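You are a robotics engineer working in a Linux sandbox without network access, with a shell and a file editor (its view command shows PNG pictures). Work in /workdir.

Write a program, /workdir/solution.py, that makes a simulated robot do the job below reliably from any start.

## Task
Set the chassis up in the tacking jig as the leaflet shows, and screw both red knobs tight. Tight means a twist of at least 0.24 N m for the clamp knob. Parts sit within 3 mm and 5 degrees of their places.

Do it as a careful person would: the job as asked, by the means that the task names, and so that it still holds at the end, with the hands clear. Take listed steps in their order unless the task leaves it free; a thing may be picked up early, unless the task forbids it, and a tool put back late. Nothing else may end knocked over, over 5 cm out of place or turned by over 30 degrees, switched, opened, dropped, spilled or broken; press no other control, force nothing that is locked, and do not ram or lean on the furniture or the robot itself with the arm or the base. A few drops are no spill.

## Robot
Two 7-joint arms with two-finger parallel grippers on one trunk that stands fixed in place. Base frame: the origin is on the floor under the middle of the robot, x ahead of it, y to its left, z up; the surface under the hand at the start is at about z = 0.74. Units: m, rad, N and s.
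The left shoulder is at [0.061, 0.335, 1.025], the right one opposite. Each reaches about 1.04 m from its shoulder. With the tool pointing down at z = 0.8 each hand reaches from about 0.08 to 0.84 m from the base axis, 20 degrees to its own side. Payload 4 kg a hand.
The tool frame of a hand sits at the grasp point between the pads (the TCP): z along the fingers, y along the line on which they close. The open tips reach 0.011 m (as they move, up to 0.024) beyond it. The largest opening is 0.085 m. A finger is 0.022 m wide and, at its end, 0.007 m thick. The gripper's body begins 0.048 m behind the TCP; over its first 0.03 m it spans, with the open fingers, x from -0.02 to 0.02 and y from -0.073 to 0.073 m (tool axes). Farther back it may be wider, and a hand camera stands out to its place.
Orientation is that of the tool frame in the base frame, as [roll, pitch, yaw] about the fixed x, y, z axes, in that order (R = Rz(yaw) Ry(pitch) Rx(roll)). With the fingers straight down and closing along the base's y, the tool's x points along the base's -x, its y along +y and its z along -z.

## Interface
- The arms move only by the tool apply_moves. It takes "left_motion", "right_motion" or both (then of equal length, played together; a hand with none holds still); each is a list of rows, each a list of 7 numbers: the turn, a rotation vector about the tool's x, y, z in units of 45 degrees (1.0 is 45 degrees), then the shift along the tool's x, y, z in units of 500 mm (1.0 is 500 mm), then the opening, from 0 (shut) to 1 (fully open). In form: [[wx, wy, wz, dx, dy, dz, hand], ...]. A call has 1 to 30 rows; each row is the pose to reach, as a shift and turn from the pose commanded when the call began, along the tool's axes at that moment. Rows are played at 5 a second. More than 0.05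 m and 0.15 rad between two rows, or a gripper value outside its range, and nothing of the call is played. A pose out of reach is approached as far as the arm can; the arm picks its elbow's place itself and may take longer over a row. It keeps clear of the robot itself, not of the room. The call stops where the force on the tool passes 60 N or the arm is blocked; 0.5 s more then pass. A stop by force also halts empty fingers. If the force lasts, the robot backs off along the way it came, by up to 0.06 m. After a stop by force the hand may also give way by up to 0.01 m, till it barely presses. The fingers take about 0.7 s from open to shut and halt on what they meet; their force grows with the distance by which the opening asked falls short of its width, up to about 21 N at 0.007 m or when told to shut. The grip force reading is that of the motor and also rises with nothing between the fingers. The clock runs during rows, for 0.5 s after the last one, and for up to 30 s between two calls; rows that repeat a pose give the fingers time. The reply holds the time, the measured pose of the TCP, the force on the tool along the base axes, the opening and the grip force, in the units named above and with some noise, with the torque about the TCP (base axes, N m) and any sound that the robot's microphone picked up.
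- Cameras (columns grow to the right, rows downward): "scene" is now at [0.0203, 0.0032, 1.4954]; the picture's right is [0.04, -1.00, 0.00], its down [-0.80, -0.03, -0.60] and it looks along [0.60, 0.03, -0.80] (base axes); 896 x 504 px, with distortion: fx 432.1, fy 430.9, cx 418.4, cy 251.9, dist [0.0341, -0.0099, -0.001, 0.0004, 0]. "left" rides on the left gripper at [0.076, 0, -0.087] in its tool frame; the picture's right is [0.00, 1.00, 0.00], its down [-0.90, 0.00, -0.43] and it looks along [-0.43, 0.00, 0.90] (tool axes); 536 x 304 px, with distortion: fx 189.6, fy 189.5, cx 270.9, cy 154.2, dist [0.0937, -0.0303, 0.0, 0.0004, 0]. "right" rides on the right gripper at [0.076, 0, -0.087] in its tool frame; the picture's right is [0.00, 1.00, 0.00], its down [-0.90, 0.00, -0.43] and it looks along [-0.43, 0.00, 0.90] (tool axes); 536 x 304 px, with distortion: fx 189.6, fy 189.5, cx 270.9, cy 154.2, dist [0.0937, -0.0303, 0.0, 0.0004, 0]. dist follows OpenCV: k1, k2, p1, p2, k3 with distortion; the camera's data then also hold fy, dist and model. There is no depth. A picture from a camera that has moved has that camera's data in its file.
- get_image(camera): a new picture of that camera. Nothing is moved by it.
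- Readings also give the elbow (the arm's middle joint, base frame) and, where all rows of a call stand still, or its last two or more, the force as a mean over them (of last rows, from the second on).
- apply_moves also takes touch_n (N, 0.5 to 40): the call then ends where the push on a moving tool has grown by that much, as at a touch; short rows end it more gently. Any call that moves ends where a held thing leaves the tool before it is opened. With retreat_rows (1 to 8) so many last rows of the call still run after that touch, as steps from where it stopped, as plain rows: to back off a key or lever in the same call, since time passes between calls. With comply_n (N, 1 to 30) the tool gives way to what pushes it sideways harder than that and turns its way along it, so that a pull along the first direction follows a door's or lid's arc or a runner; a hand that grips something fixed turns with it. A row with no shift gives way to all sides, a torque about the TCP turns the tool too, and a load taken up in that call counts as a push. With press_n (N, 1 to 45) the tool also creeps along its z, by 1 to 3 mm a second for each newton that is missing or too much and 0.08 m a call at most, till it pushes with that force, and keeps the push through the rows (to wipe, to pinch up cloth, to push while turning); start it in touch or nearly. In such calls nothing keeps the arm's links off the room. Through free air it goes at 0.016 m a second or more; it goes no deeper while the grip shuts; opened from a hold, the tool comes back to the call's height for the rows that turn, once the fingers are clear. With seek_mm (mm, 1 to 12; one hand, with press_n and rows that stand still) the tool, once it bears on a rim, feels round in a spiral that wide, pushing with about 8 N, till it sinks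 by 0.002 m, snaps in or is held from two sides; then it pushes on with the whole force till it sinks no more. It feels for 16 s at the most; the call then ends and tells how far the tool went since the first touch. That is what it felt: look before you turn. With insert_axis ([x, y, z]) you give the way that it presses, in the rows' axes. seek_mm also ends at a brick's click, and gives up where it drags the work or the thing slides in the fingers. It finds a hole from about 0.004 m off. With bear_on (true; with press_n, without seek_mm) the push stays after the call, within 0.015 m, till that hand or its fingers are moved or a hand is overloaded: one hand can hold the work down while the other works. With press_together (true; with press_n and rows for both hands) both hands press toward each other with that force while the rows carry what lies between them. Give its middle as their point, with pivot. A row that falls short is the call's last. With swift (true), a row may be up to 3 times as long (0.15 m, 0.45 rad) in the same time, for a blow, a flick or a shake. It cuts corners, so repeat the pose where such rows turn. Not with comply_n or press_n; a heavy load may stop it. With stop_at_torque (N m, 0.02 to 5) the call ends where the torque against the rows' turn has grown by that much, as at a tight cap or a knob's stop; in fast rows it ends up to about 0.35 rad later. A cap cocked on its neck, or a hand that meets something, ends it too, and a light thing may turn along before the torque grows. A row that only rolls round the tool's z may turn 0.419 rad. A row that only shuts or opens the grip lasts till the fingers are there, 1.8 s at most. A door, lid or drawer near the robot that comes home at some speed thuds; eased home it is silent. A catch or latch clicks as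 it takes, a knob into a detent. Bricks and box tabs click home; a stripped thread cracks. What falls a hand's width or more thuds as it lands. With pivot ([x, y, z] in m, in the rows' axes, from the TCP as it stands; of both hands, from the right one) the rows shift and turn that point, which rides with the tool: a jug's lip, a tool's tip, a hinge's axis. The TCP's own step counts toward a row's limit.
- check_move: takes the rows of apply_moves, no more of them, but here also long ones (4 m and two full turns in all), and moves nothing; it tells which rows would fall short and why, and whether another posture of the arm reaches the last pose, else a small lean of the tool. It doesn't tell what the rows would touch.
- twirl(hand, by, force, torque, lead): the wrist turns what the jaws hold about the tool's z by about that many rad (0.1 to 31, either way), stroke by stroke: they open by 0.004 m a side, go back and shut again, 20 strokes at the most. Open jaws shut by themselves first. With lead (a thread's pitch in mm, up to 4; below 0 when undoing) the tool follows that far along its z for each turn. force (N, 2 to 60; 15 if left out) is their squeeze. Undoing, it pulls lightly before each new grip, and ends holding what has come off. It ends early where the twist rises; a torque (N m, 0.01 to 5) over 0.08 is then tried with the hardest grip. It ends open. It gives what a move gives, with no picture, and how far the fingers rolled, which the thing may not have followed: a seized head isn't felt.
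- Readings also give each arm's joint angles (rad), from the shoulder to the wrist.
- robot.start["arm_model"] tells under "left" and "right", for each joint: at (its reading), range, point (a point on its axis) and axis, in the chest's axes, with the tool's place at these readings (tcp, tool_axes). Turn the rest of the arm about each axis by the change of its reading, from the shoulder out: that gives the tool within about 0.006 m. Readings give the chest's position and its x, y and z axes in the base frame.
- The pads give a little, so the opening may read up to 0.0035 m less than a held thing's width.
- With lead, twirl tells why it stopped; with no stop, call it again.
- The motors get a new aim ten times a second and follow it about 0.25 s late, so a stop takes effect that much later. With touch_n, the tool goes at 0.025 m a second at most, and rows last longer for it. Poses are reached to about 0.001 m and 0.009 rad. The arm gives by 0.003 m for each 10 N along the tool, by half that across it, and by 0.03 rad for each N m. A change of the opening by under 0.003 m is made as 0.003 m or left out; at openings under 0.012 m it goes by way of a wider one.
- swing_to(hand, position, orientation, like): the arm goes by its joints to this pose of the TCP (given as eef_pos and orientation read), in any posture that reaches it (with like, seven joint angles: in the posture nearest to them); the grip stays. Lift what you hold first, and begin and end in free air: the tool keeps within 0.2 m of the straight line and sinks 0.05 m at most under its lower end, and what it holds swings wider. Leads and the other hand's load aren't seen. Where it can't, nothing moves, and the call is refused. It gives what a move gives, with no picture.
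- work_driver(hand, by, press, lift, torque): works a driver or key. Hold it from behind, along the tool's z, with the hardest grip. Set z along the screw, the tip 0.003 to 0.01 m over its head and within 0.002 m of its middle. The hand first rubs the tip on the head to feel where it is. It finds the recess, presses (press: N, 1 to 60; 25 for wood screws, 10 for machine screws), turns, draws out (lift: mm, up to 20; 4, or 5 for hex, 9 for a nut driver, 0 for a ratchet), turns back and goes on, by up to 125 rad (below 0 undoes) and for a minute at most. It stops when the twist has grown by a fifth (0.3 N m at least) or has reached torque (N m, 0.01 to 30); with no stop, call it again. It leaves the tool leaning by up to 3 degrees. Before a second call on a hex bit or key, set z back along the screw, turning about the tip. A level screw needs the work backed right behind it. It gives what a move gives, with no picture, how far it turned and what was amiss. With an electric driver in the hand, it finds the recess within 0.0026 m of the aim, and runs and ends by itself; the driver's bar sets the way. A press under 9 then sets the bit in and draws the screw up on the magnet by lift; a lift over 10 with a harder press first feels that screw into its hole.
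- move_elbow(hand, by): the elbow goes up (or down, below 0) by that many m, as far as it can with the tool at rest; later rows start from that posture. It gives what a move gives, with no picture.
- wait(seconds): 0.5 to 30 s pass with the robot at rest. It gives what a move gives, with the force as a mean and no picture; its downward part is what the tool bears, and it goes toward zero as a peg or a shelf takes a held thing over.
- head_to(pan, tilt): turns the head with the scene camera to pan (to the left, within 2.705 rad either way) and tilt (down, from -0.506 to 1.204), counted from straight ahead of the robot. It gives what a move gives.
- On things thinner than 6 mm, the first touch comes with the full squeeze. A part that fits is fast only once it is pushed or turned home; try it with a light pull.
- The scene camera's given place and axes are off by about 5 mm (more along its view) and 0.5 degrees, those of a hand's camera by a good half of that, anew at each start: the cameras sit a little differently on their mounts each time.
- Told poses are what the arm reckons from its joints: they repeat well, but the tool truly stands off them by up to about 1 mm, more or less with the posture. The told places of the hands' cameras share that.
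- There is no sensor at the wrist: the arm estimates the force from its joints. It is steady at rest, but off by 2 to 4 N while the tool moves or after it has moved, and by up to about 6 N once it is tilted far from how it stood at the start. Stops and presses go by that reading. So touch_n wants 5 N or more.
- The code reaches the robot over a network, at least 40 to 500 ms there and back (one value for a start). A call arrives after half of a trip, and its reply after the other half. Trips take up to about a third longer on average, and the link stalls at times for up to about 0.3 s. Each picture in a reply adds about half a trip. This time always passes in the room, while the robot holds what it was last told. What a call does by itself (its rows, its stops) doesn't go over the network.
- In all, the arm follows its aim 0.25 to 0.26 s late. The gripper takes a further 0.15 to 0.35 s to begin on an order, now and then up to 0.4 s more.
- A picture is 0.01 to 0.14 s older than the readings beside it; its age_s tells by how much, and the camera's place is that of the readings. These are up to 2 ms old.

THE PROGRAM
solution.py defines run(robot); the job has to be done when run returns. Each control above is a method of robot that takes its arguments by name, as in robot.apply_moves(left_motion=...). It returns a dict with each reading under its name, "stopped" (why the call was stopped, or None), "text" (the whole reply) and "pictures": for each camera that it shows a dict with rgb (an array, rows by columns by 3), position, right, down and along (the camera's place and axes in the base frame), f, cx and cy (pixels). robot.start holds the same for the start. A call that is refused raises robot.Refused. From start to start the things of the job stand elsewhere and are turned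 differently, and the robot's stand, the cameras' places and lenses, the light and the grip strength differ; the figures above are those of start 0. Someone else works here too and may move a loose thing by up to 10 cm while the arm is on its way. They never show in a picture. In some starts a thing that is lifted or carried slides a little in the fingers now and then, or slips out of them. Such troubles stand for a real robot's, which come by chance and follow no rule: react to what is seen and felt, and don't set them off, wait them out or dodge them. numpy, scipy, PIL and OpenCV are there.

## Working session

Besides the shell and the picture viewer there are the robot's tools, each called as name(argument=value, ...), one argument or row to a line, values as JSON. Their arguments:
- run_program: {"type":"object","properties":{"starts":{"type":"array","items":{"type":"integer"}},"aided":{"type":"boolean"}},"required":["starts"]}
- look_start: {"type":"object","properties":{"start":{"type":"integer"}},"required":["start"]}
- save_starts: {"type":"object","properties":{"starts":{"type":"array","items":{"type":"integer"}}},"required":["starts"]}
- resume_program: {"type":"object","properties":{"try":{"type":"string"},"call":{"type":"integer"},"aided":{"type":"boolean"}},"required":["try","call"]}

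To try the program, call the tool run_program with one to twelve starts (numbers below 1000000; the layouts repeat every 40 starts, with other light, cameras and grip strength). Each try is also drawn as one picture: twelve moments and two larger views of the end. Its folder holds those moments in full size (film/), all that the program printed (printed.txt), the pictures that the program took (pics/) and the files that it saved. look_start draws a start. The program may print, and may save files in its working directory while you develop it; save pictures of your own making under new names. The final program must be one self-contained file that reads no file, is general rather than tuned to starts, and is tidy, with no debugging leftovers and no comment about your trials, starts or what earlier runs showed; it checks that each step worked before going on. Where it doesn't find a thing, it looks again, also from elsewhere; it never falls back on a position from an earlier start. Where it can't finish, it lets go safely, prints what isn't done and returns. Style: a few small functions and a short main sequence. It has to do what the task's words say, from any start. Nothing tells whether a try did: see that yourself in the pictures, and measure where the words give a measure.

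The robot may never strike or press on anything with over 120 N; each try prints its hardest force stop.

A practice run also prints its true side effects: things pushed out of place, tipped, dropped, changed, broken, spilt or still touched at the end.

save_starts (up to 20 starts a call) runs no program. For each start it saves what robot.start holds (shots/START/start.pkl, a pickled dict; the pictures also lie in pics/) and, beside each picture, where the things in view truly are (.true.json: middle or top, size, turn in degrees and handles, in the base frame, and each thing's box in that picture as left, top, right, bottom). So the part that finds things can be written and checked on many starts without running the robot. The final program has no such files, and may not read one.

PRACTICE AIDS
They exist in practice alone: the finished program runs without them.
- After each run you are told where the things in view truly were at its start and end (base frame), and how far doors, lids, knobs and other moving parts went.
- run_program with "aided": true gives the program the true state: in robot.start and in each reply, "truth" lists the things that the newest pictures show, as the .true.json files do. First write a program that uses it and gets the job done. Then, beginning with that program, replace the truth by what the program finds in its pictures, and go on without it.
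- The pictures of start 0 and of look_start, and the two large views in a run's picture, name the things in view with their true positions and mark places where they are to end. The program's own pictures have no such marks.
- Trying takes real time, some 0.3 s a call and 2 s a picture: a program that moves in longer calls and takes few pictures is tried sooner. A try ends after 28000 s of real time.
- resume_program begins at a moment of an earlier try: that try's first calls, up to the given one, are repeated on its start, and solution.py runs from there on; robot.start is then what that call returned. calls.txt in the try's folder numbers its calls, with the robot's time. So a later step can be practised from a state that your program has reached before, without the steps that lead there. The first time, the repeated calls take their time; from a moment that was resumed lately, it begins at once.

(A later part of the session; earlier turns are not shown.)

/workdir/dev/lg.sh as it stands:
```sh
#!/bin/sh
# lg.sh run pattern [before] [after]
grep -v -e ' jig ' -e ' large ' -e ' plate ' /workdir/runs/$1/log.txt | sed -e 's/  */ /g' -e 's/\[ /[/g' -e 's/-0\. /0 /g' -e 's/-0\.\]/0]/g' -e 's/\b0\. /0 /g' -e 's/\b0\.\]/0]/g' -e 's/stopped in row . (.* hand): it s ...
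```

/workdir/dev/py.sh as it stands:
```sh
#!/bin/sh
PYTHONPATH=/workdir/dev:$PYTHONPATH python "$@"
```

```bash
cd /workdir/dev; for s in 0 7 9; do echo == $s; W=200 ./lg.sh 018_start$s 'PLAN (post|boss)' 1 8 | grep -v -e redrive -e SEAT | head -60; done
```

```text
== 0
[28] again boss 0.81 [0.03 0.43 0.17] tilt 0 2 TRUE [-0.8 -1.4 -0.2] t0
[28] PLAN boss left 0.1 lean [0 0] head -30 [0 0 1.5] swing 0 from [0.59 0.04 0.77] to [0.49 -0.07 0.74] stop 165.4
[28] down [-0.39 -0.15 0.17] None
[28] gap 0.016 [0.9 0.6 1.3]
[28] lower [0.56 -0.28 -2.27] [0.09 -0.25 -0.41] [-0.5 -1.4 2. ] False
[30] again boss 0.74 [-0.06 0.14 0.43] tilt 0 2 TRUE [-0.8 -0.6 -0.3] t0
[30] PLAN boss left 0.11 lean [0 0] head 0 [0 0 1.5] swing 0 from [0.59 0.1 0.77] to [0.39 -0.04 0.74] stop 189.4
[30] down [-0.59 -0.19 -0.5 ] None
[30] gap 0.016 [0.6 -0.6 1.4]
[30] lower [0.35 -0.35 -2.83] [0.08 -0.08 0.08] [-0.4 -1.1 0.6] False
[32] again bar 0.9 [-0.62 -0.08 -0.02] tilt 0 2 TRUE [-0.6 -0.2 0.6] t0
[32] PLAN bar right 1.4 lean [4. 4.] head 3 [-28. 0 6.5] swing 0 from [0.48 -0.29 0.75] to [0.62 0.12 0.76] seat 223.5
[32] down [0.06 -0.61 0.49] None
[32] gap 0.016 [-1.3 -1.6 0.8]
[33] hold 0.81 [-0.1 -0.14 0 ][0 0 0] 0.016 TRUE [-0.4 0 0.4] t0
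--
[60] again boss 0.84 [0.51 -0.11 0.54] tilt 0 2 TRUE [-0.5 -0.9 -0.5] t0
[60] PLAN boss left 0.08 lean [0 0] head -45 [0 0 0.5] swing 0 from [0.49 -0.07 0.75] to [0.6 0.1 0.77] seat 513.1
[60] down [-0.61 0.09 -0.05] None
[60] gap 0.016 [-0.4 0.9 1.4]
[61] hold 0.82 [-0.51 -0.1 0 ][0 0 0] 0.016 TRUE [-0.2 -1.3 -0.1] t0
[62] hold 0.8 [-0.29 -0.04 0 ][0 0 0] 0.016 TRUE [0 -0.8 0.4] t0
[62] lower [-0.5 0.14 -3.03] [0.15 -0.21 0.15] [0.1 -0.5 1. ] False
[66] again boss 0.85 [0.14 -0.44 -0.36] tilt 0 2 TRUE [-0.1 -0.6 0.4] t0
[66] PLAN boss right 0.1 lean [0 0] head 45 [0 0 1.5] swing 0 from [0.39 -0.05 0.75] to [0.64 0 0.77] seat 552.5
[66] down [-0.14 0.05 -0.83] None
[66] gap 0.016 [-0.5 -2.1 -0.6]
[67] hold 0.98 [-0.34 0.08 0 ][0 0 0] 0.016 TRUE [-0.2 -0.4 -0.2] t0
[68] hold 0.98 [-0.05 0.1 0 ][0 0 0] 0.016 TRUE [-0.3 -0.7 0.6] t0
[68] lower [-0.05 -0.02 -2.96] [-0.06 0.1 0.23] [0.1 -2.7 -0.4] False
[72] again wall 0.98 [-0.01 -0.35 0.09] tilt 0 2 TRUE [-0.5 -1.2 -0.1] t0
[72] PLAN wall left 3.08 lean [22.5 22.5] head -25 [-8. 0 19.] swing 0 from [0.64 0.37 0.77] to [0.62 0.12 0.77] seat 591.7
--
[94] again post 0.65 [0.28 0.45 -0.12] tilt 0 2 TRUE [-0.6 -1.1 0.9] t0
[94] PLAN post left 0.94 lean [22.5 22.5] head -30 [3.46 -2. 38. ] swing 0 from [0.79 -0.03 0.77] to [0.62 0.18 0.75] seat 881.4
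[94] down [-0.3 -0.04 0.23] None
[94] gap 0.0181 [-0.1 0.7 2.2]
[95] hold 0.88 [-0.61 0.16 0 ][0 0 -0.1] 0.0181 TRUE [-0.4 -2.2 1.7] t0
[96] hold 1.0 [-0.24 0.02 0 ][0 0 -0.1] 0.0181 TRUE [-0.2 -1.8 1.1] t0
[96] lower [-0.07 0.03 -0.97] [-0.15 0.01 0.17] [0.1 -1.4 3.7] False
[100] again post 0.8 [-0.51 0.26 -0.07] tilt 0 2 TRUE [-0.6 -0.7 1. ] t0
[100] PLAN post right 0.1 lean [0 0] head 0 [0 0 35.] swing 0 from [0.56 -0.28 0.77] to [0.62 -0.08 0.75] seat 919.7
[100] down [-0.07 0.4 -0.4 ] None
[100] gap 0.0181 [-1. -0.9 -0.3]
[101] hold 0.81 [-0.23 0.02 0 ][0 0 0] 0.0181 TRUE [-0.2 -0.3 1.1] t0
[102] hold 0.77 [0.1 -0.07 0 ][0 0 0] 0.0181 TRUE [-0.4 -0.5 0.4] t0
[102] lower [-0.39 0.04 -0.56] [0.14 0.11 -0.11] [-1.4 -0.9 2.7] False
[106] again strap 0.91 [-0.49 -0.38 -0.1 ] tilt 0 2 TRUE [-0.6 -0.1 0 ] t0
== 7
[92] again boss 0.66 [0.1 -0.68 -0.13] tilt 90 2 TRUE [-1.1 -0.2 0.3] t90
[92] PLAN boss right 3.74 lean [-30. 60.] head -69 [0 0 7.5] swing 0 from [0.49 -0.26 0.75] to [0.46 0 0.74] stop 712.8
[92] down [0.34 0.04 0.05] None
[92] gap 0.0156 [-0.4 3.8 -1.1]
[92] lower [-0.05 -0.3 -1.08] [-0.1 -0.11 -0.11] [0.1 1.1 3.2] False
[94] again boss 0.84 [0.4 1.03 -0.51] tilt 0 2 TRUE [-0.4 -1. 0.5] t0
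[94] PLAN boss right 0.1 lean [0 0] head 45 [0 0 1.5] swing 0 from [0.46 0 0.75] to [0.6 0 0.77] seat 743.1
[94] down [-0.14 -0.56 0.02] None
[94] gap 0.0156 [0.2 -0.3 -0.8]
[95] hold 0.88 [-0.24 0.32 0 ][0 0 0] 0.0156 TRUE [0.3 -1.1 1.2] t0
[96] hold 0.78 [0.02 0.08 0 ][0 0 0] 0.0156 TRUE [-0.5 -0.5 0.6] t0
[96] lower [-0.45 -0.28 -2.34] [0.01 0.09 -0.16] [0 2.1 0.8] False
[100] again boss 0.71 [0.15 -0.33 -0.52] tilt 0 2 TRUE [-1. -0.6 0.7] t0
[100] PLAN boss right 0.15 lean [0 0] head 0 [0 0 2.5] swing 0 from [0.41 -0.33 0.75] to [0.64 -0.1 0.77] seat 777.4
[100] down [0.41 -0.38 -0.24] None
[100] gap 0.016 [-0.6 1.1 0.8]
[101] hold 0.98 [-0.44 0.14 0 ][0 0 0] 0.016 TRUE [-0.1 -1.5 1.4] t0
[102] hold 0.94 [0 0.02 0 ][0 0 0] 0.016 TRUE [-0.1 -0.9 0.8] t0
[102] lower [0.07 0.29 -2.69] [0.08 -0.09 -0.12] [-0.7 -0.5 2.1] False
[106] again wall 1.0 [-0.34 -0.35 -0.19] tilt 0 2 TRUE [-0.3 -0.4 0.2] t0
[106] PLAN wall left 3.08 lean [22.5 22.5] head 22 [-8. 0 19.] swing 0 from [0.66 0.27 0.77] to [0.62 0.02 0.77] seat 821.7
--
[126] again post 0.66 [0.39 0.55 -0.52] tilt 0 2 TRUE [-0.7 -1.5 1. ] t0
[126] PLAN post right 0.28 lean [7.5 7.5] head 15 [3.86 1.04 32. ] swing 0 from [0.78 -0.18 0.77] to [0.62 0.08 0.75] seat 1074.7
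[126] down [0.02 -0.56 -0.73] None
[126] gap 0.0179 [0.6 0.8 0.1]
[127] hold 0.48 [0.01 0.66 0 ][0 0 0] 0.0175 TRUE [-0.7 -2.4 -12.9] t0
[128] hold 0.52 [0.04 0.07 0 ][0 0 0] 0.0175 TRUE [-0.6 -1.7 -12.8] t0
[128] lower [0.61 0.44 14.68] [0.06 0.12 0.27] [1.3 1.2 0.2] True
[128] seek [0.78 0.38 14.28] [1.7 4.4 3.4] None
[128] seek [0.89 -0.08 14.18] [-2.8 4.1 6.1] None
--
[148] again post 0.68 [-0.75 -1.13 -0.32] tilt 0 2 TRUE [-0.3 -0.2 0.9] t0
[148] PLAN post left 0.1 lean [0 0] head -45 [0 0 35.] swing 0 from [0.39 0.04 0.77] to [0.62 0.08 0.75] seat 1298.8
[148] down [-0.21 -0.61 0.11] None
[148] gap 0.0175 [2.1 2.7 0.1]
[149] hold 0.82 [0.14 0.71 0 ][0 0 0] 0.0175 TRUE [0.7 -1.1 0.7] t0
[150] hold 0.82 [0.02 0.02 0 ][0 0 0] 0.0175 TRUE [1. -0.3 0.4] t0
[150] lower [0.03 -0.51 11.19] [-0.38 0.13 -0.03] [0.5 1.7 -1.5] True
[150] seek [-0.35 -0.48 1.08] [1.5 1.6 -0.3] SANK
[154] again post 0.69 [-0.12 0.35 0.21] tilt 0 2 TRUE [-0.6 -1.2 1. ] t0
[154] PLAN post right 0.27 lean [7.5 7.5] head 0 [0 0 35.] swing 0 from [0.8 -0.34 0.77] to [0.62 -0.18 0.75] seat 1349.5
[154] down [0.29 0.23 -0.25] None
[154] gap 0.0175 [0.4 0.9 -1. ]
[155] hold 0.93 [0.11 0.23 0 ][0 0 0] 0.0175 TRUE [-0.5 -1.6 -0.2] t0
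[156] hold 0.89 [0.13 0.13 0 ][0 0 0] 0.0175 TRUE [-0.8 -2.2 0 ] t0
[156] lower [0.12 0.53 1.41] [-0.09 0.1 0.02] [1.6 0.8 1.5] True
[160] again strap 0.89 [0.08 -1.95 -1.12] tilt 0 2 TRUE [0 0.1 0.2] t0
== 9
[62] again boss 0.65 [0.19 -0.07 -0.12] tilt 0 2 TRUE [-0.2 1. 0.1] t0
[62] PLAN boss left 0.1 lean [0 0] head -15 [0 0 1.5] swing 0 from [0.65 0.15 0.77] to [0.47 0.03 0.74] stop 343.1
[62] down [-0.13 -0.51 -0.39] None
[62] gap 0.0156 [-0.8 -0.1 0 ]
[62] lower [-0.09 -0.13 -2.9 ] [0.03 0.18 0.05] [-0.6 0.4 0.7] False
[64] again bar 0.84 [-1.09 -0.71 -0.49] tilt 0 2 TRUE [0 1. 0.4] t0
[64] PLAN bar left 1.33 lean [7.5 7.5] head -13 [24. 0 6.5] swing 0 from [0.43 -0.03 0.75] to [0.62 0.17 0.76] seat 367.4
[64] down [0.14 -0.65 -0.04] None
[64] gap 0.016 [0.4 0.4 0.8]
[65] hold 0.75 [0.63 0.13 0 ][0 0 -0.2] 0.016 TRUE [-0.6 0.8 0.6] t0
--
[162] again boss 0.71 [-0.36 -0.65 -0.2 ] tilt 0 2 TRUE [0.2 1.1 -0.2] t0
[162] PLAN boss left 0.11 lean [0 0] head -30 [0 0 1.5] swing 0 from [0.47 0.03 0.75] to [0.6 0.15 0.77] seat 1167.5
[162] down [-0.34 -0.34 -0.29] None
[162] gap 0.0156 [0.2 -1.4 -0.2]
[163] hold 0.31 [0.11 -0.91 0 ][0 0 0] 0.0156 TRUE [0.2 0.9 -8.2] t3
[164] hold 0.28 [0.19 0.54 0 ][0 0 0] 0.0156 TRUE [-0.7 2.4 -8.4] t4
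[164] lower [0.14 0.16 5.67] [-0.04 0.07 0.28] [-1.4 0.8 0.9] True
[164] seek [-1.25 0.86 4.99] [0.9 -3.5 7.3] None
[164] seek [-1.52 0.26 4.88] [4.3 -2. 8.4] None
--
[188] again boss 0.71 [0.31 -0.09 0.31] tilt 0 2 TRUE [0.2 1. -0.3] t0
[188] PLAN boss left 0.11 lean [0 0] head -30 [0 0 1.5] swing 0 from [0.47 0.1 0.75] to [0.6 0.15 0.77] seat 1394.1
[188] down [0.57 0.13 0.02] None
[188] gap 0.0156 [0 0.1 1.1]
[189] hold 0.98 [-0.29 0.1 0 ][0 0 0] 0.0156 TRUE [0.3 1.1 -0.1] t0
[190] hold 0.88 [-0.01 0.07 0 ][0 0 0] 0.0156 TRUE [-0.3 1.4 -0.3] t0
[190] lower [0.34 -0.04 -2.16] [-0.07 0.19 0.08] [-0.2 0.2 1. ] False
[194] again boss 0.65 [-0.68 -0.41 0.03] tilt 90 2 TRUE [-0.7 0.6 0 ] t90
[194] PLAN boss right 3.73 lean [-30. 60.] head -88 [0 0 7.5] swing 0 from [0.54 -0.33 0.75] to [0.46 0 0.74] stop 1434.3
[194] down [-0.21 -0.2 -0.74] None
[194] gap 0.0156 [2.3 -0.1 -0.7]
[194] lower [-0.07 -0.42 -1.52] [-0.09 0.27 -0.01] [0.7 -0.5 4.8] False
[196] again boss 0.74 [-0.61 -1.17 -0.43] tilt 0 2 TRUE [-0.4 1.2 0.4] t0
[196] PLAN boss left 0.12 lean [0 0] head -45 [0 0 1.5] swing 0 from [0.46 0 0.75] to [0.64 0.05 0.77] seat 1470.1
[196] down [0.08 -0.18 -0.4 ] None
[196] gap 0.0156 [-1.1 0.4 1.6]
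[197] hold 0.96 [-0.4 0.12 0 ][0 0 0] 0.0156 TRUE [0 1.8 0.1] t0
[198] hold 0.88 [-0.03 0.14 0 ][0 0 0] 0.0156 TRUE [0.7 1.3 0.4] t0
[198] lower [-0.14 0.17 -2.98] [-0.09 0.01 0.05] [-1.2 1.2 0.5] False
[202] again wall 1.0 [0.09 -0.08 0.08] tilt 0 2 TRUE [-0.4 1.5 -0.1] t0
[202] PLAN wall left 3.2 lean [15. 15.] head -33 [-12. 0 22.] swing 0 from [0.67 0.47 0.77] to [0.62 0.17 0.77] seat 1503.9
--
[222] again post 0.74 [-0.52 -0.02 -0.65] tilt 0 2 TRUE [0 1.4 1.1] t0
[222] PLAN post left 0.25 lean [7.5 7.5] head -15 [0 0 35.] swing 0 from [0.78 0.15 0.77] to [0.62 0.23 0.75] seat 1763.8
[222] down [-0.09 0.65 -0.43] None
[222] gap 0.0176 [-1. 0.5 1. ]
[223] hold 0.35 [0.03 0.97 0 ][0 0 0] 0.0176 TRUE [0.4 1.8 -19.1] t0
[224] hold 0.26 [0.01 0.42 0 ][0 0 0] 0.0176 TRUE [-0.2 1.5 -18.8] t0
[224] lower [1.22 0.37 20.03] [0.19 -0.1 -0.15] [0.3 0.4 1.1] True
[224] seek [1.75 -0.97 18.84] [1.7 1.3 4.1] None
--
[264] again post 0.76 [-0.54 -0.67 0 ] tilt 0 2 TRUE [0.2 0.8 0.7] t0
[264] PLAN post left 0.13 lean [0 0] head -45 [0 0 35.] swing 0 from [0.38 -0.02 0.77] to [0.62 0.23 0.75] seat 2050.0
[264] down [-0.08 0.63 -0.3 ] None
[264] gap 0.018 [0.8 1.8 0.5]
[265] hold 0.89 [-0.35 0.15 0 ][0 0 0] 0.018 TRUE [-0.1 0.1 0.7] t0
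[266] hold 0.76 [0.05 -0.01 0 ][0 0 0] 0.018 TRUE [0.2 1.2 0.9] t0
[266] lower [-0.23 0.26 0.17] [0.11 0.02 -0.08] [-1.4 0.2 3.6] False
[268] TROUBLE no post was found 2075.7 2040.2
```

```bash
cd /workdir/dev; W=230 ./lg.sh 018_start5 'TROUBLE a part' 40 30 | grep -v -e redrive -e ' down ' -e ' gap ' | cut -c1-230; echo; W=230 ./lg.sh 018_start7 'TROUBLE a part' 30 22 | grep -v -e redrive -e ' down ' -e ' gap '
```

```text
[5] cal left [620.55 50.38 759.8 ] -89.6074 0.9719 [-2.26 -0.06 -7.75 -3.51 3.3 -1.35]
[10] cal right [619.37 50.77 759.66] -89.5529 0.9285 [1.3 -1.93 -2.94 -4.22 0.37 -6.44]
[26] small bar 0.85 [0.86 -0.3 0.74] 9; 0.82 [0.53 -0.17 0.75] 0; 0.34 [0.72 0.34 0.76] 95;
[26] small strap 0.89 [0.59 -0.31 0.75] 0; 0.79 [0.45 -0.04 0.74] 0; 0.52 [0.96 -0.44 0.85] 90;
[26] small knob 0.84 [0.64 -0.45 0.75] 0; 0.81 [0.44 -0.16 0.75] 0; 0.34 [0.44 -0.18 0.76] 93;
[26] small boss 0.65 [0.73 -0.38 0.75] 0; 0.46 [0.83 -0.31 0.75] 90;
[30] close boss 0.83 [0.72 -0.38 0.75] 0; 0.51 [0.83 -0.31 0.75] 90;
[30] small post 0.55 [0.62 -0.17 0.77] 0; 0.48 [0.77 0.09 0.77] 0; 0.38 [0.83 0.29 0.77] 13;
[38] close post 0.67 [0.77 0.09 0.77] 0; 0.56 [0.62 -0.16 0.77] 0; 0.25 [0.87 0.29 0.75] 90;
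[38] small pin 0.53 [0.37 0.39 0.76] 12; 0.51 [0.91 -0.18 0.76] 0; 0.46 [0.63 -0.16 0.75] 90;
[46] close pin 0.58 [0.91 -0.18 0.76] 20; 0.45 [0.63 -0.16 0.75] 90; 0.27 [0.36 0.26 0.75] 90;
[46] small washer 0.57 [0.7 -0.26 0.77] 0; 0.54 [0.7 -0.32 0.77] 0; 0.40 [0.36 0.39 0.74] 0;
[54] close washer 0.49 [0.7 -0.26 0.77] 0; 0.47 [0.7 -0.32 0.77] 0; 0.44 [0.92 -0.18 0.76] 17;
[56] again bar 0.9 [-0.33 -0.77 -0.35] tilt 4 2 TRUE [0.6 -1.1 -0.4] t0
[56] PLAN bar right 1.36 lean [7.8 7.5] head 42 [-24. 0 6.5] swing 0 from [0.53 -0.17 0.75] to [0.62 0.12 0.76] seat 361.5
[57] hold 0.91 [0.53 -0.46 0 ][0 0 -0.3] 0.0159 TRUE [0.7 -1.6 -0.4] t4
[58] hold 0.8 [0.01 -0.21 0 ][0 0 -0.1] 0.0159 TRUE [0.2 -2.5 -0.3] t4
[58] lower [0.24 0.78 0.02] [0 -0.1 0.04] [1.4 -0.6 -0.8] True
[58] draw 0.0379 [3.2 1. -1.7] True
[58] lower [-0.31 0.76 0.64] [-0.1 -0.58 0.08] [-0.5 1.7 1.8] False
[58] seek [-0.08 0.48 -1.56] [-1.1 -7.3 7.3] None
[58] PRESS bar [-0.85 -1.24] TRUE [0.6 -2.6 9.3] t4
[58] TROUBLE a part is out of reach or has too little room around it 342.1 429.4
[74] small bar 0.31 [0.71 0.36 0.76] 0;
[76] close bar 0.42 [0.73 0.39 0.76] 7;
[76] small strap 0.82 [0.59 -0.31 0.74] 0; 0.77 [0.45 -0.04 0.74] 0;
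[76] small knob 0.87 [0.64 -0.45 0.75] 0; 0.78 [0.44 -0.16 0.75] 0;
[76] small boss 0.67 [0.72 -0.38 0.75] 0; 0.41 [0.83 -0.31 0.75] 95;
[80] close boss 0.83 [0.72 -0.38 0.75] 0; 0.50 [0.83 -0.31 0.75] 90;
[80] small post 0.59 [0.77 0.09 0.77] 0; 0.42 [0.62 -0.16 0.77] 0; 0.37 [0.83 0.29 0.77] 0;
[88] close post 0.69 [0.77 0.09 0.77] 0; 0.53 [0.62 -0.16 0.77] 0; 0.43 [0.83 0.29 0.77] 4; 0.28 [0.91 -0.43 0.75] 90;
[88] small pin 0.47 [0.91 -0.18 0.76] 0; 0.41 [0.63 -0.16 0.75] 90; 0.36 [0.37 0.39 0.76] 10;
[96] close pin 0.51 [0.91 -0.18 0.76] 0; 0.45 [0.63 -0.16 0.75] 90; 0.31 [0.62 -0.06 0.78] 0; 0.31 [0.37 0.39 0.76] 0;
[96] small washer 0.56 [0.7 -0.32 0.77] 0; 0.52 [0.7 -0.26 0.77] 0; 0.44 [0.63 -0.15 0.74] 0;
[104] close washer 0.50 [0.7 -0.32 0.77] 0; 0.47 [0.7 -0.26 0.77] 0; 0.42 [0.92 -0.18 0.76] 0;
[120] small bar 0.87 [0.86 -0.3 0.75] 0; 0.46 [0.72 0.36 0.78] 1; 0.33 [0.64 0.36 0.76] 0;
[122] again bar 0.92 [0.54 -0.31 -1.46] tilt 0 2 TRUE [0.1 -2.1 1.2] t0
[122] PLAN bar right 6.65 lean [22.5 22.5] head -33 [-12. 0 6.5] swing 45 from [0.86 -0.3 0.74] to [0.43 0.11 0.74] stop 842.7
[122] lower [-0.13 0.26 -0.56] [0.11 0 -0.06] [0 -0.5 2.7] False
[124] again bar 0.89 [-0.24 -4.05 0.24] tilt 0 2 TRUE [0.2 0.1 -0.2] t0
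[124] PLAN bar right 1.35 lean [7.5 7.5] head 90 [-24. 0 6.5] swing 0 from [0.43 0.11 0.75] to [0.62 -0.02 0.76] seat 880.6
[125] hold 0.87 [0.35 0.23 0 ][0 0 -0.1] 0.0159 TRUE [0.6 -0.9 -0.2] t0
[126] hold 0.95 [-0.12 -0.26 0 ][0 0 0] 0.0159 TRUE [0.4 -1. 0.3] t0
[126] lower [0.23 0.05 0.25] [-0.1 0.38 0.03] [0.2 -1.9 2.8] False
[126] draw 0.2358 [2.8 -0.5 -3.4] True
[126] lower [0.11 0.26 0.45] [-0.03 -0.04 0.16] [0 -1.5 1.4] False
[126] seek [-0.1 0.17 1.49] [2.1 0.2 -3.4] SANK
[126] PRESS bar [-0.68 -0.88] TRUE [-0.5 -0.6 10.3] t0

[5] cal left [620.24 -49.89 759.62] -90.0717 0.9851 [0.94 0.52 -0.66 -0.3 -1.36 -2.23]
[10] cal right [620.22 -48.35 758.91] -90.2126 0.9906 [1.67 -0.9 -0.68 -1.95 -1.45 -0.73]
[26] small bar 0.88 [0.77 -0.06 0.75] 0; 0.82 [0.94 -0.35 0.75] 8; 0.35 [0.68 0.2 0.76] 0;
[26] small strap 0.89 [0.37 -0.46 0.74] 10; 0.88 [0.44 -0.24 0.74] 0; 0.47 [0.96 -0.54 0.84] 90;
[26] small knob 0.87 [0.45 -0.15 0.75] 0; 0.86 [0.4 -0.04 0.75] 0;
[26] small boss 0.68 [0.41 -0.33 0.75] 0; 0.53 [0.49 -0.26 0.75] 90;
[30] close boss 0.70 [0.41 -0.33 0.75] 0; 0.57 [0.49 -0.26 0.75] 90;
[30] small post 0.75 [0.8 -0.35 0.77] 0; 0.70 [0.78 -0.18 0.77] 0;
[30] small pin 0.70 [0.69 -0.55 0.76] 0; 0.60 [0.87 -0.31 0.76] 0; 0.47 [0.56 -0.19 0.77] 4;
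[36] close pin 0.70 [0.69 -0.55 0.76] 0; 0.64 [0.87 -0.31 0.76] 0; 0.48 [0.64 -0.4 0.79] 0; 0.37 [0.56 -0.19 0.79] 0;
[36] small washer 0.72 [0.66 -0.44 0.77] 0; 0.68 [0.64 -0.39 0.77] 0; 0.47 [0.56 -0.19 0.76] 0;
[38] again bar 0.88 [-0.47 0.87 -0.56] tilt 0 2 TRUE [-0.2 -0.9 0.5] t0
[38] PLAN bar right 1.78 lean [7.5 7.5] head 76 [-28. 0 6.5] swing 0 from [0.77 -0.06 0.75] to [0.62 0.02 0.76] seat 235.2
[39] hold 0.86 [0.05 0.13 0 ][0 0 0.1] 0.016 TRUE [0.2 -1. 0.2] t0
[40] hold 0.86 [0.02 -0.01 0 ][0 0 0.1] 0.016 TRUE [-0.3 -1.1 0.4] t0
[40] lower [0.14 -0.13 1.66] [0.16 -0.12 -0.04] [-1.4 -1. 0.8] True
[40] draw -0.0059 [2.5 0.1 -2.2] True
[40] lower [-0.21 0.25 1.54] [-0.04 0.09 -0.08] [-1.4 -2.3 0.3] True
[40] seek [-0.16 -0.11 1.72] [0.4 1.3 -3.2] SANK
[40] PRESS bar [-0.25 -0.56] TRUE [-1.4 -0.9 9.7] t0
[40] TROUBLE a part is out of reach or has too little room around it 103.8 287.0
[56] small bar 0.79 [0.94 -0.35 0.75] 0; 0.35 [0.75 0.27 0.77] 83;
[56] small strap 0.90 [0.37 -0.46 0.74] 0; 0.88 [0.43 -0.24 0.75] 0; 0.41 [1. -0.57 0.74] 8;
[56] small knob 0.88 [0.4 -0.04 0.75] 0; 0.85 [0.45 -0.15 0.75] 0; 0.30 [0.4 -0.03 0.75] 81;
[56] small boss 0.68 [0.41 -0.33 0.75] 0; 0.53 [0.49 -0.26 0.75] 90;
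[60] close boss 0.72 [0.41 -0.33 0.75] 0; 0.54 [0.49 -0.26 0.75] 90;
[60] small post 0.76 [0.78 -0.18 0.77] 0; 0.74 [0.8 -0.35 0.77] 0;
[60] small pin 0.74 [0.69 -0.55 0.76] 0; 0.56 [0.87 -0.31 0.76] 0; 0.40 [0.62 -0.15 0.78] 6;
[66] close pin 0.74 [0.69 -0.55 0.76] 0; 0.65 [0.87 -0.31 0.76] 0;
[66] small washer 0.69 [0.64 -0.39 0.77] 0; 0.68 [0.66 -0.44 0.77] 0; 0.46 [0.69 -0.55 0.76] 0;
[68] again bar 0.88 [0.35 0.11 -2.76] tilt 0 2 TRUE [-0.4 -1.5 1.9] t0
[68] PLAN bar right 6.94 lean [30. 30.] head -21 [4. 0 8.5] swing 30 from [0.94 -0.35 0.74] to [0.47 0 0.74] stop 474.5
[68] lower [-0.12 0.28 -2.1 ] [-0.04 0.04 0.25] [-0.1 -1.8 0 ] False
[70] again bar 0.9 [0.63 -1.13 -0.21] tilt 0 2 TRUE [0.4 0.1 0.2] t0
[70] PLAN bar left 1.33 lean [7.5 7.5] head -45 [24. 0 6.5] swing 0 from [0.47 0 0.75] to [0.62 -0.12 0.76] seat 517.8
[71] hold 0.91 [0.05 0.81 0 ][0 0 -0.4] 0.016 TRUE [-0.1 -0.1 0.7] t0
[72] hold 0.96 [-0.01 0.02 0 ][0 0 0.3] 0.016 TRUE [-0.8 -0.1 -0.1] t0
[72] lower [0.64 -0.22 -0.27] [0.14 0.18 -0.24] [1.2 2.2 2.9] False
[72] draw 0.2266 [1.9 0.3 1.1] True
```

```bash
cd /workdir/dev; W=230 ./lg.sh 018_start22 'TROUBLE (a part|the strap)' 8 22 | grep -v -e redrive -e ' down ' -e ' gap '; echo; W=230 ./lg.sh 018_start5 'TROUBLE the fingers' 5 22 | grep -v -e redrive;  echo; W=230 ./lg.sh 018_start9 'TROUBLE no post' 24 14 | grep -v -e redrive
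```

```text
[109] hold 0.96 [-0.14 0.03 0 ][0 0 -0.1] 0.0177 TRUE [-0.3 0.7 0.4] t0
[110] hold 0.88 [0.11 -0.13 0 ][0 0 0] 0.0177 TRUE [-0.2 0.3 0.5] t0
[110] lower [-0.13 0.29 0.53] [0.2 0.01 0.22] [-1. 0 4.8] False
[112] SEAT post 0.95 [0.25 -0.2 0.17][0 0 0] | 0.94 [0.27 -0.2 0.3 ][0 0 0] TRUE [-0.2 0.7 1.4] t0
[114] again strap 0.92 [-0.12 0.14 0.27] tilt 0 2 TRUE [-0.5 0.7 0.1] t0
[114] PLAN strap left 1.41 lean [15. 15.] head -68 [0 0 4.5] swing 0 from [0.67 -0.18 0.74] to [0.72 0.2 0.81] seat 1185.2
[114] TROUBLE the strap slipped out of the fingers 1199.3 1173.7
[130] small strap 0.91 [0.54 -0.21 0.74] 0; 0.72 [0.67 -0.16 0.75] 90;
[130] small knob 0.90 [0.78 -0.39 0.75] 0; 0.84 [0.46 0 0.75] 0;
[130] small washer 0.68 [0.77 -0.21 0.77] 0; 0.68 [0.78 -0.26 0.77] 0; 0.44 [0.78 0.24 0.77] 20;
[132] again strap 0.81 [-0.67 0.12 -0.56] tilt 90 2 TRUE [-0.4 0.6 0.3] t90
[132] PLAN strap right 2.43 lean [0 0] head 63 [0 5.5 5. ] swing 0 from [0.67 -0.16 0.75] to [0.48 0.1 0.75] stop 1291.0
[132] lower [-0.12 0.19 -0.6 ] [0.12 0.23 -0.16] [-1.9 0.8 3.4] False
[132] TROUBLE a part is out of reach or has too little room around it 1226.8 1313.4
[148] small strap 0.91 [0.54 -0.21 0.74] 0; 0.89 [0.48 0.1 0.74] 0; 0.52 [1.06 -0.39 0.84] 0;
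[148] small knob 0.86 [0.46 0 0.75] 0; 0.85 [0.78 -0.39 0.75] 0;
[148] small washer 0.71 [0.77 -0.21 0.77] 0; 0.71 [0.78 -0.26 0.77] 0; 0.45 [0.78 0.24 0.76] 0;
[150] again strap 0.91 [-0.51 -0.25 0.87] tilt 0 2 TRUE [-0.4 0.3 0 ] t0
[150] PLAN strap left 0.35 lean [0 0] head 45 [0 0 1.5] swing 0 from [0.48 0.1 0.74] to [0.72 0.2 0.81] seat 1421.8
[151] hold 0.95 [-0.22 -0.06 0 ][0 0 0.2] 0.0248 TRUE [-185. -411.5 -129.9] t0
[152] hold 0.95 [0 -0.03 0 ][0 0 0.1] 0.0248 TRUE [-185.2 -410.7 -106. ] t0
[152] lower [-0.07 0.08 0.24] [0.06 0.13 0 ] [-1.1 -0.4 4.1] False
[154] SEAT strap 0.87 [0.24 0.05 0.8 ][0.4 -0.1 -0.1] | 0.87 [0.25 0 0.88][0.3 -0.3 -0.1] TRUE [-185.8 -410.3 -67.6] t0
[156] again strap 0.92 [-0.32 -0.04 0.24] tilt 0 2 TRUE [-0.7 0.2 0.2] t0
[156] PLAN strap right 1.3 lean [15. 15.] head -61 [0 0 4.5] swing 0 from [0.54 -0.21 0.74] to [0.72 -0.01 0.81] seat 1469.5
[157] hold 0.9 [0.74 -0.04 0 ][0 0 0] 0.0248 TRUE [-0.6 0.2 -2.6] t1
[158] hold 0.91 [0.11 0.01 0 ][0 0 0.1] 0.0248 TRUE [-0.3 0.4 -2. ] t1
[158] lower [0.44 0.71 2.74] [0.47 0.14 0.04] [-4. 0.6 3.9] False
[158] seek [-0.59 0.07 3.08] [-2.6 -0.3 0 ] SANK
[158] seek [-0.9 1.2 2.43] [-1.3 0.1 2.8] None
[160] SEAT strap 0.95 [-0.39 0.64 -0.26][-0.4 0.6 -0.3] | 0.94 [-0.44 0.66 -0.33][-1.1 1.8 -0.3] TRUE [-0.3 0.7 0.4] t0

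[204] SEAT strap 0.85 [1.9 0.53 0.8 ][0.1 -0.2 -0.2] | 0.84 [1.99 0.56 0.75][0.6 -1.9 -0.1] TRUE [-33.2 -465.6 -67.7] t0
[206] again strap 0.49 [-0.28 -0.85 1. ] tilt 0 2 TRUE [-1.9 58.3 0.3] t0
[206] PLAN strap right 0.41 lean [0 0] head 117 [0 0 1.5] swing 0 from [0.59 -0.31 0.74] to [0.62 -0.05 0.81] seat 1770.4
[206] down [-0.37 -0.33 0.3 ] None
[206] gap 0.0 [1.4 0.1 0.1]
[206] TROUBLE the fingers did not get hold of the strap 1759.9 1783.0
[222] small strap 0.88 [0.58 -0.25 0.74] 0; 0.55 [0.97 -0.44 0.85] 90;
[222] small knob 0.84 [0.64 -0.45 0.75] 0; 0.81 [0.44 -0.16 0.75] 0;
[222] small washer 0.56 [0.7 -0.26 0.77] 0; 0.53 [0.7 -0.32 0.77] 0; 0.39 [0.58 -0.02 0.77] 0;
[230] close washer 0.50 [0.7 -0.26 0.77] 0; 0.48 [0.7 -0.32 0.77] 0;
[232] again strap 0.87 [0.18 -0.44 0.07] tilt 0 2 TRUE [0.1 -0.2 0.2] t0
[232] PLAN strap right 0.39 lean [0 0] head 114 [0 0 1.5] swing 0 from [0.58 -0.25 0.74] to [0.62 -0.05 0.81] seat 1940.0
[232] down [0.23 0.5 -0.2 ] None
[232] gap 0.0248 [0.7 0.2 -1. ]
[233] hold 0.96 [-0.03 0.05 0 ][0 0 -0.3] 0.0248 TRUE [0.5 -0.5 0.9] t0
[234] hold 1.0 [-0.01 -0.02 0 ][0 0 0] 0.0248 TRUE [0.3 0.2 0.8] t0
[234] lower [0.69 -0.36 -0.21] [-0.15 0.01 0.22] [0.5 -0.7 3. ] False
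[236] SEAT strap 0.82 [-0.44 -0.38 0.08][0.4 0.3 0.2] | 0.84 [-0.73 -0.54 -0.49][0.2 4. 0.2] TRUE [0.3 -0.6 0.3] t0
[238] again washer 0.47 [-0.14 0.4 0.08] tilt 0 2 TRUE [0.9 -1.4 -0.1] t0
[238] PLAN washer right 0.36 lean [7.5 7.5] head 0 [4. 0 -0.5] swing 0 from [0.7 -0.26 0.77] to [0.62 0.15 0.82] seat 1982.6
[238] down [-0.42 0.1 0.33] None
[238] gap 0.0227 [1.5 -0.8 0.6]
[239] hold 0.83 [-0.27 0.06 0 ][0 0 0] 0.0227 TRUE [0.5 -0.5 0.8] t4
[240] hold 0.85 [-0.03 -0.1 0 ][0 0 0] 0.0227 TRUE [0.4 0 0.8] t4
[240] lower [0.01 -0.47 16.57] [-0.08 0.14 0.01] [0.8 0.1 -1.7] True
[240] seek [0.08 -0.28 -2.64] [-7.3 -8.6 5.9] None

[226] hold 0.27 [-0.05 -0.4 0 ][0 0 0] 0.0176 TRUE [-0.2 0.7 -16.4] t1
[226] lower [0.98 -0.24 17.29] [0.29 -0.16 -0.31] [-1. 0.2 0 ] True
[226] seek [0.73 -1.36 16.01] [1.8 2.2 5. ] None
[226] seek [-0.29 -1.2 14.54] [4. -0.2 5.5] None
[226] lower [1.16 -0.84 13.94] [-0.2 -0.46 0.11] [0.1 0.6 -1. ] True
[226] TROUBLE the post did not go into its seat 1873.6 1461.1
[242] small strap 0.92 [0.42 -0.11 0.75] 0; 0.91 [0.54 -0.27 0.74] 0; 0.50 [0.96 -0.4 0.84] 0;
[242] small knob 0.90 [0.46 -0.35 0.75] 0; 0.90 [0.54 -0.11 0.75] 0;
[242] small post 0.82 [0.38 -0.02 0.77] 0; 0.59 [0.73 -0.09 0.77] 0;
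[244] close post 0.82 [0.38 -0.02 0.77] 0; 0.38 [0.73 -0.09 0.77] 0;
[244] small washer 0.70 [0.7 -0.29 0.77] 0; 0.66 [0.69 -0.24 0.77] 0; 0.40 [0.68 0.24 0.76] 0;
[260] small post 0.50 [0.73 -0.09 0.77] 0;
[262] close post 0.36 [0.73 -0.09 0.77] 0;
[264] again post 0.76 [-0.54 -0.67 0 ] tilt 0 2 TRUE [0.2 0.8 0.7] t0
[264] PLAN post left 0.13 lean [0 0] head -45 [0 0 35.] swing 0 from [0.38 -0.02 0.77] to [0.62 0.23 0.75] seat 2050.0
[264] down [-0.08 0.63 -0.3 ] None
[264] gap 0.018 [0.8 1.8 0.5]
[265] hold 0.89 [-0.35 0.15 0 ][0 0 0] 0.018 TRUE [-0.1 0.1 0.7] t0
[266] hold 0.76 [0.05 -0.01 0 ][0 0 0] 0.018 TRUE [0.2 1.2 0.9] t0
[266] lower [-0.23 0.26 0.17] [0.11 0.02 -0.08] [-1.4 0.2 3.6] False
[268] SEAT post 0.75 [-0.31 -0.17 0.52][-0.3 0 0 ] | 0.76 [-0.37 -0.29 1.51][-0.4 0 0 ] TRUE [-0.8 0.9 1.4] t0
[268] TROUBLE no post was found 2075.7 2040.2
[284] small strap 0.92 [0.54 -0.27 0.74] 0; 0.90 [0.43 -0.11 0.75] 0;
[284] small knob 0.90 [0.54 -0.11 0.75] 0; 0.88 [0.46 -0.35 0.75] 0;
[284] small post 0.64 [0.73 -0.09 0.77] 0;
[284] small washer 0.71 [0.7 -0.29 0.77] 0; 0.69 [0.69 -0.24 0.77] 0; 0.35 [0.63 0.04 0.81] 5;
[286] again post 0.55 [-0.49 -0.24 -0.39] tilt 0 2 TRUE [0.1 0.3 1.1] t0
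[286] PLAN post right 0.11 lean [4. 4.] head 15 [0 0 35.] swing 0 from [0.73 -0.09 0.77] to [0.62 -0.03 0.75] seat 2162.4
[286] down [-0.06 0.42 -0.06] None
[286] gap 0.0176 [3.2 1.7 1. ]
[287] hold 1.0 [0.1 -0.01 0 ][0 0 0] 0.0176 TRUE [-0.5 1.4 0.5] t0
[288] hold 0.7 [0.18 -0.19 0 ][0 0 0] 0.0176 TRUE [-0.7 0.7 0.5] t0
[288] lower [-0.28 0.42 0.9 ] [0.12 0.09 -0.18] [0.6 0.8 4.5] False
[290] SEAT post 0.93 [0.34 0.08 0.1 ][0.2 -0.1 0 ] | 0.93 [0.37 0.1 0.18][0.3 -0.2 0 ] TRUE [-0.6 0.9 1.4] t0
[292] again strap 0.91 [-0.39 -0.49 -0.24] tilt 0 2 TRUE [-0.6 1.2 -0.1] t0
[292] PLAN strap left 0.39 lean [0 0] head -148 [0 0 1.5] swing 0 from [0.42 -0.11 0.75] to [0.62 0.2 0.81] seat 2205.7
```

```bash
cd /workdir/dev; W=230 ./lg.sh 018_start22 'UNSEATED' 24 22 | grep -v -e ' down ' -e ' gap '; echo; W=230 ./lg.sh 018_start2 'TROUBLE the (spine|bar)' 5 6; ./py.sh lk.py 018_start2 raw 102 107 108 109
```

```text
[72] lower [0.35 0 -0.57] [-0.09 -0.09 0.02] [0.5 -0.9 1.4] False
[72] redrive left [-0.2 0.6 -6.22] [0.02 1.22 -0.89 0.63 0.85 1.41 1.08]
[72] PRESS wall [-0.38 -1.32] TRUE [0.3 0.7 44.4] t0
[74] again wall 0.98 [-0.28 -0.11 0.22] tilt 0 2 TRUE [-0.2 0.6 -0.2] t0
[74] PLAN wall left 3.02 lean [22.5 22.5] head 1 [-8. 0 19.] swing 0 from [0.71 0.5 0.77] to [0.72 0.03 0.77] seat 630.5
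[75] hold 0.92 [0.12 -0.05 0 ][0 0 -0.2] 0.002 TRUE [2.8 0.7 -3.8] t10
[75] channel [0.41 0.41 0.62] -0.0805
[76] hold 0.92 [0.04 0.03 0 ][0 0 0] 0.002 TRUE [2.3 0.7 -4.5] t10
[76] channel [0.34 0.48 0.68] -0.1219
[76] lower [0.81 -0.55 13.4 ] [0.29 -0.41 0 ] [-1.3 -0.1 1.6] True
[76] seek [7.22 -1.56 12.88] [1.5 -1.9 6.7] None
[76] seek [6.14 -2.51 12.54] [1.5 2.1 5.5] None
[76] redrive left [-3.3 -2.9 -6.76] [0.35 0.94 -0.39 1.15 0.72 0.85 -0.96]
[76] lower [3.28 -0.95 8.91] [-0.26 -0.17 0.17] [-1.1 -0.9 -2.8] True
[77] hold 0.88 [0.01 0.12 0 ][0 0 0] 0.002 TRUE [1.5 0.4 5. ] t6
[77] channel [-1.26 -0.23 0.58] -0.9502
[78] hold 0.85 [0.01 0.01 0 ][0 0 0] 0.002 TRUE [1.9 0.6 4.5] t6
[78] channel [-1.43 -0.23 0.64] -0.934
[78] lower [0.41 -0.77 7.9 ] [0.04 -0.33 -0.1 ] [-1.2 2.1 0.5] True
[78] seek [-1.59 0.82 1.75] [1. -0.7 -2.1] SANK
[78] PRESS wall [12.73 2.07] TRUE [0.7 0.7 49.4] t6
[78] PRESS wall [12.73 1.57] TRUE [0.7 0.7 49.4] t6
[78] UNSEATED wall
[80] again wall 0.75 [0.03 1.04 0.17] tilt 9 2 TRUE [-4.4 0.7 0.8] t9
[80] PLAN wall left 3.48 lean [24.06 15. ] head 0 [-12. 0 25.] swing 0 from [0.72 0.03 0.8 ] to [0.72 0.03 0.77] seat 760.4
[81] hold 0.85 [0 1.93 0 ][0 0 0] 0.002 TRUE [-4.2 2.6 0.7] t0
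[81] channel [-0.26 1.2 0.93] 0.0292
[82] hold 0.73 [0 1.03 0 ][0 0 -0.2] 0.002 TRUE [-4. 4.1 0.5] t0
[82] channel [-0.27 0.99 0.96] 0.0205
[82] lower [1.25 -0.49 34.02] [-0.08 -0.1 -0.03] [-1.9 1.8 -0.6] True
[82] seek [6.13 -0.31 25.73] [0.8 -0.1 0.7] SANK
[82] seek [4.01 -5.36 7.97] [1.5 -0.5 0.1] SANK
[82] lower [1.75 -1.94 -2.05] [-0.63 -0.67 -0.11] [0.5 -0.5 12.6] False
[82] redrive left [-0.19 0.42 -9.72] [0.36 0.98 -0.33 0.92 0.46 1.09 -0.7 ]
[83] hold 0.58 [0.07 1.19 0 ][0 0 0] 0.002 TRUE [-4.9 5.1 -0.1] t1
[83] channel [-0.26 -0.75 0.92] -0.0015
[84] hold 0.54 [0 -1.85 0 ][0 0 -0.4] 0.002 TRUE [-5.1 3.1 -0.2] t1
[84] channel [-0.3 -0.63 0.84] 0.0054
[84] lower [0.32 -0.57 35.65] [0.17 -0.16 0.2 ] [-1. -1.1 -1.6] True
[84] seek [3.05 -0.37 29.29] [-1. 0 1.5] SANK
[84] seek [7.03 -0.42 9.2 ] [1.4 0.8 0.6] SANK
[84] lower [0.92 -0.89 2.98] [-0.62 -0.36 0.14] [0 -0.7 0.9] True
[84] redrive left [0.04 -0.37 -2.12] [0.36 0.97 -0.35 0.89 0.47 1.13 -0.68]

[32] redrive left [-0.6 0.03 -2.26] [0.58 0.7 -0.72 1.84 0.77 0.75 -0.93]
[34] again bar 0.86 [1.24 -0.25 -0.32] tilt 0 2 TRUE [-0.2 0.2 0.3] t0
[34] PLAN bar left 1.32 lean [7.5 7.5] head -45 [24. 0 6.5] swing 0 from [0.38 -0.07 0.75] to [0.67 -0.07 0.76] seat 268.9
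[34] down [-0.11 -0.37 -0.36] None
[34] gap 0.0159 [1. -1. 1.9]
[34] TROUBLE the bar slipped out of the fingers 283.9 197.3
[50] small bar 0.85 [0.55 -0.08 0.76] 11;
[50] small strap 0.91 [0.64 -0.42 0.75] 0; 0.90 [0.63 -0.27 0.75] 0; 0.45 [1.04 -0.52 0.74] 0;
[50] small knob 0.90 [0.48 -0.2 0.75] 0; 0.87 [0.87 -0.32 0.75] 0;
[50] small boss 0.75 [0.68 -0.24 0.75] 0; 0.72 [0.56 -0.3 0.75] 0;
[50] small post 0.75 [0.81 -0.08 0.77] 0; 0.75 [0.82 -0.16 0.77] 0;
[50] small pin 0.71 [0.81 -0.44 0.76] 0; 0.70 [0.54 -0.15 0.76] 0; 0.38 [0.53 0.17 0.76] 5;
--
[100] PRESS divider [-0.2 0.2] TRUE [0.9 -0.5 45.6] t0
[102] again spine 0.95 [-0.43 1.39 -0.33] tilt 0 2 TRUE [1.4 -0.8 0.3] t0
[102] PLAN spine left 0.21 lean [0 0] head -73 [0 0 13.] swing 0 from [0.75 0.34 0.77] to [0.67 0 0.77] seat 850.8
[102] down [-0.36 -0.27 -0.69] None
[102] gap 0.0019 [-0.4 0.3 -0.1]
[102] TROUBLE the spine slipped out of the fingers 864.7 649.0
[110] redrive right [-2.25 0.07 -1.7 ] [0.16 0.36 -0.57 1.93 0.46 0.8 -0.98]
[118] small strap 0.91 [0.64 -0.42 0.75] 0; 0.90 [0.63 -0.27 0.75] 0; 0.54 [1.01 -0.49 0.83] 0;
[118] small knob 0.90 [0.87 -0.32 0.75] 0; 0.85 [0.48 -0.2 0.75] 0;
[118] small post 0.70 [0.81 -0.08 0.77] 0; 0.67 [0.82 -0.16 0.77] 0;
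[118] small washer 0.70 [0.75 -0.38 0.77] 0; 0.66 [0.75 -0.33 0.77] 0; 0.39 [0.72 0.02 0.77] 0;
[134] TROUBLE no spine was found 982.2 1007.8
```

View /workdir/v/a.png

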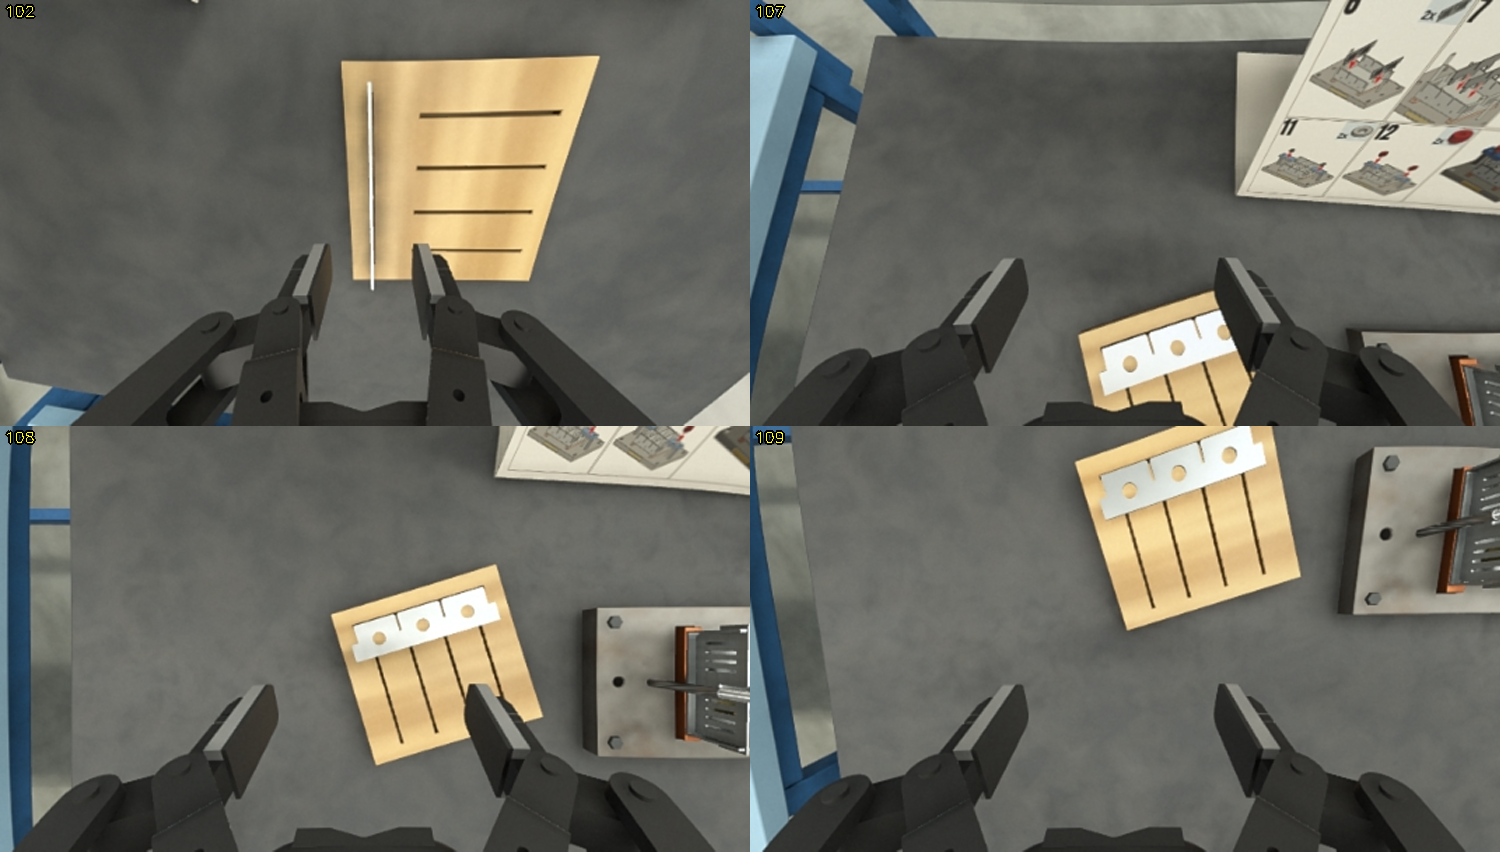

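```bash
cd /workdir/dev; W=230 ./lg.sh 018_start22 '^\[8[4-8]\]' | grep -v -e ' down ' -e ' gap '; tail -42 ../runs/018_start2/calls.txt | head -5; grep -n -B6 -A3 ' 86[0-9]\.' ../runs/018_start2/calls.txt | cut -c1-250 | head -40
```

```text
[84] hold 0.54 [0 -1.85 0 ][0 0 -0.4] 0.002 TRUE [-5.1 3.1 -0.2] t1
[84] channel [-0.3 -0.63 0.84] 0.0054
[84] lower [0.32 -0.57 35.65] [0.17 -0.16 0.2 ] [-1. -1.1 -1.6] True
[84] seek [3.05 -0.37 29.29] [-1. 0 1.5] SANK
[84] seek [7.03 -0.42 9.2 ] [1.4 0.8 0.6] SANK
[84] lower [0.92 -0.89 2.98] [-0.62 -0.36 0.14] [0 -0.7 0.9] True
[84] redrive left [0.04 -0.37 -2.12] [0.36 0.97 -0.35 0.89 0.47 1.13 -0.68]
[85] hold 0.88 [-0.11 -2.15 0 ][0 0 -0.2] 0.002 TRUE [-3.5 0.4 -0.1] t1
[85] channel [-1.3 0.68 0.83] -0.2893
[86] hold 0.77 [0.01 -0.06 0 ][0 0 0.1] 0.002 TRUE [-3.5 0.5 0 ] t1
[86] channel [-1.25 0.59 0.96] -0.2715
[86] lower [-0.45 -0.08 16.65] [-0.33 0.06 0.3 ] [-0.9 0 -0.2] True
[86] seek [-4.79 -1.1 9.8 ] [2.3 -1.4 7.7] None
[86] seek [-3.16 -1.17 9.14] [1.3 0.3 6.2] None
[86] redrive left [-3.5 -1.8 -6.86] [0.36 1.01 -0.32 0.88 0.4 1.12 -0.61]
[86] lower [2.33 -1.97 -1.09] [-0.72 -0.58 0.07] [-3.3 2.9 12.6] False
[86] redrive left [-0.78 0.03 -10.52] [0.39 0.97 -0.28 0.92 0.42 1.09 -0.67]
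[87] hold 0.88 [-0.15 -0.02 0 ][0 0 0.1] 0.002 TRUE [-3.6 0.6 -0.9] t1
[87] channel [-1.15 0.07 0.94] -0.8821
[88] hold 0.73 [0 -0.02 0 ][0 0 0] 0.002 TRUE [-3.3 0.4 -0.9] t1
[88] channel [-1.12 0.14 1.07] -0.8695
[88] lower [2.33 0.06 -0.03] [0.03 -0.83 -0.2 ] [1.8 1.1 0.5] False
[88] redrive left [-1.2 0.6 -7.02] [0.29 1.23 -0.6 0.5 0.59 1.33 1. ]
[88] redrive left [-0.5 0.4 -7.59] [0.26 1.1 -0.6 0.8 0.56 1.26 0.89]
[88] PRESS wall [-1.22 -0.49] TRUE [-4.3 0.7 44.4] t1
620 1362.6 s apply_moves
621 1362.8 s get_image
622 1365.6 s apply_moves
623 1365.8 s get_image
624 1368.6 s apply_moves
379-379 850.8 s apply_moves
380-380 851.0 s get_image
381-381 854.2 s apply_moves
382-382 856.2 s apply_moves
383-383 857.5 s apply_moves
384-384 859.6 s apply_moves
385:385 861.5 s apply_moves
386:386 862.8 s apply_moves
387:387 864.7 s apply_moves
388:388 868.8 s apply_moves
389:389 869.0 s get_image
390-390 871.8 s apply_moves
391-391 871.9 s get_image
392-392 874.5 s apply_moves
```

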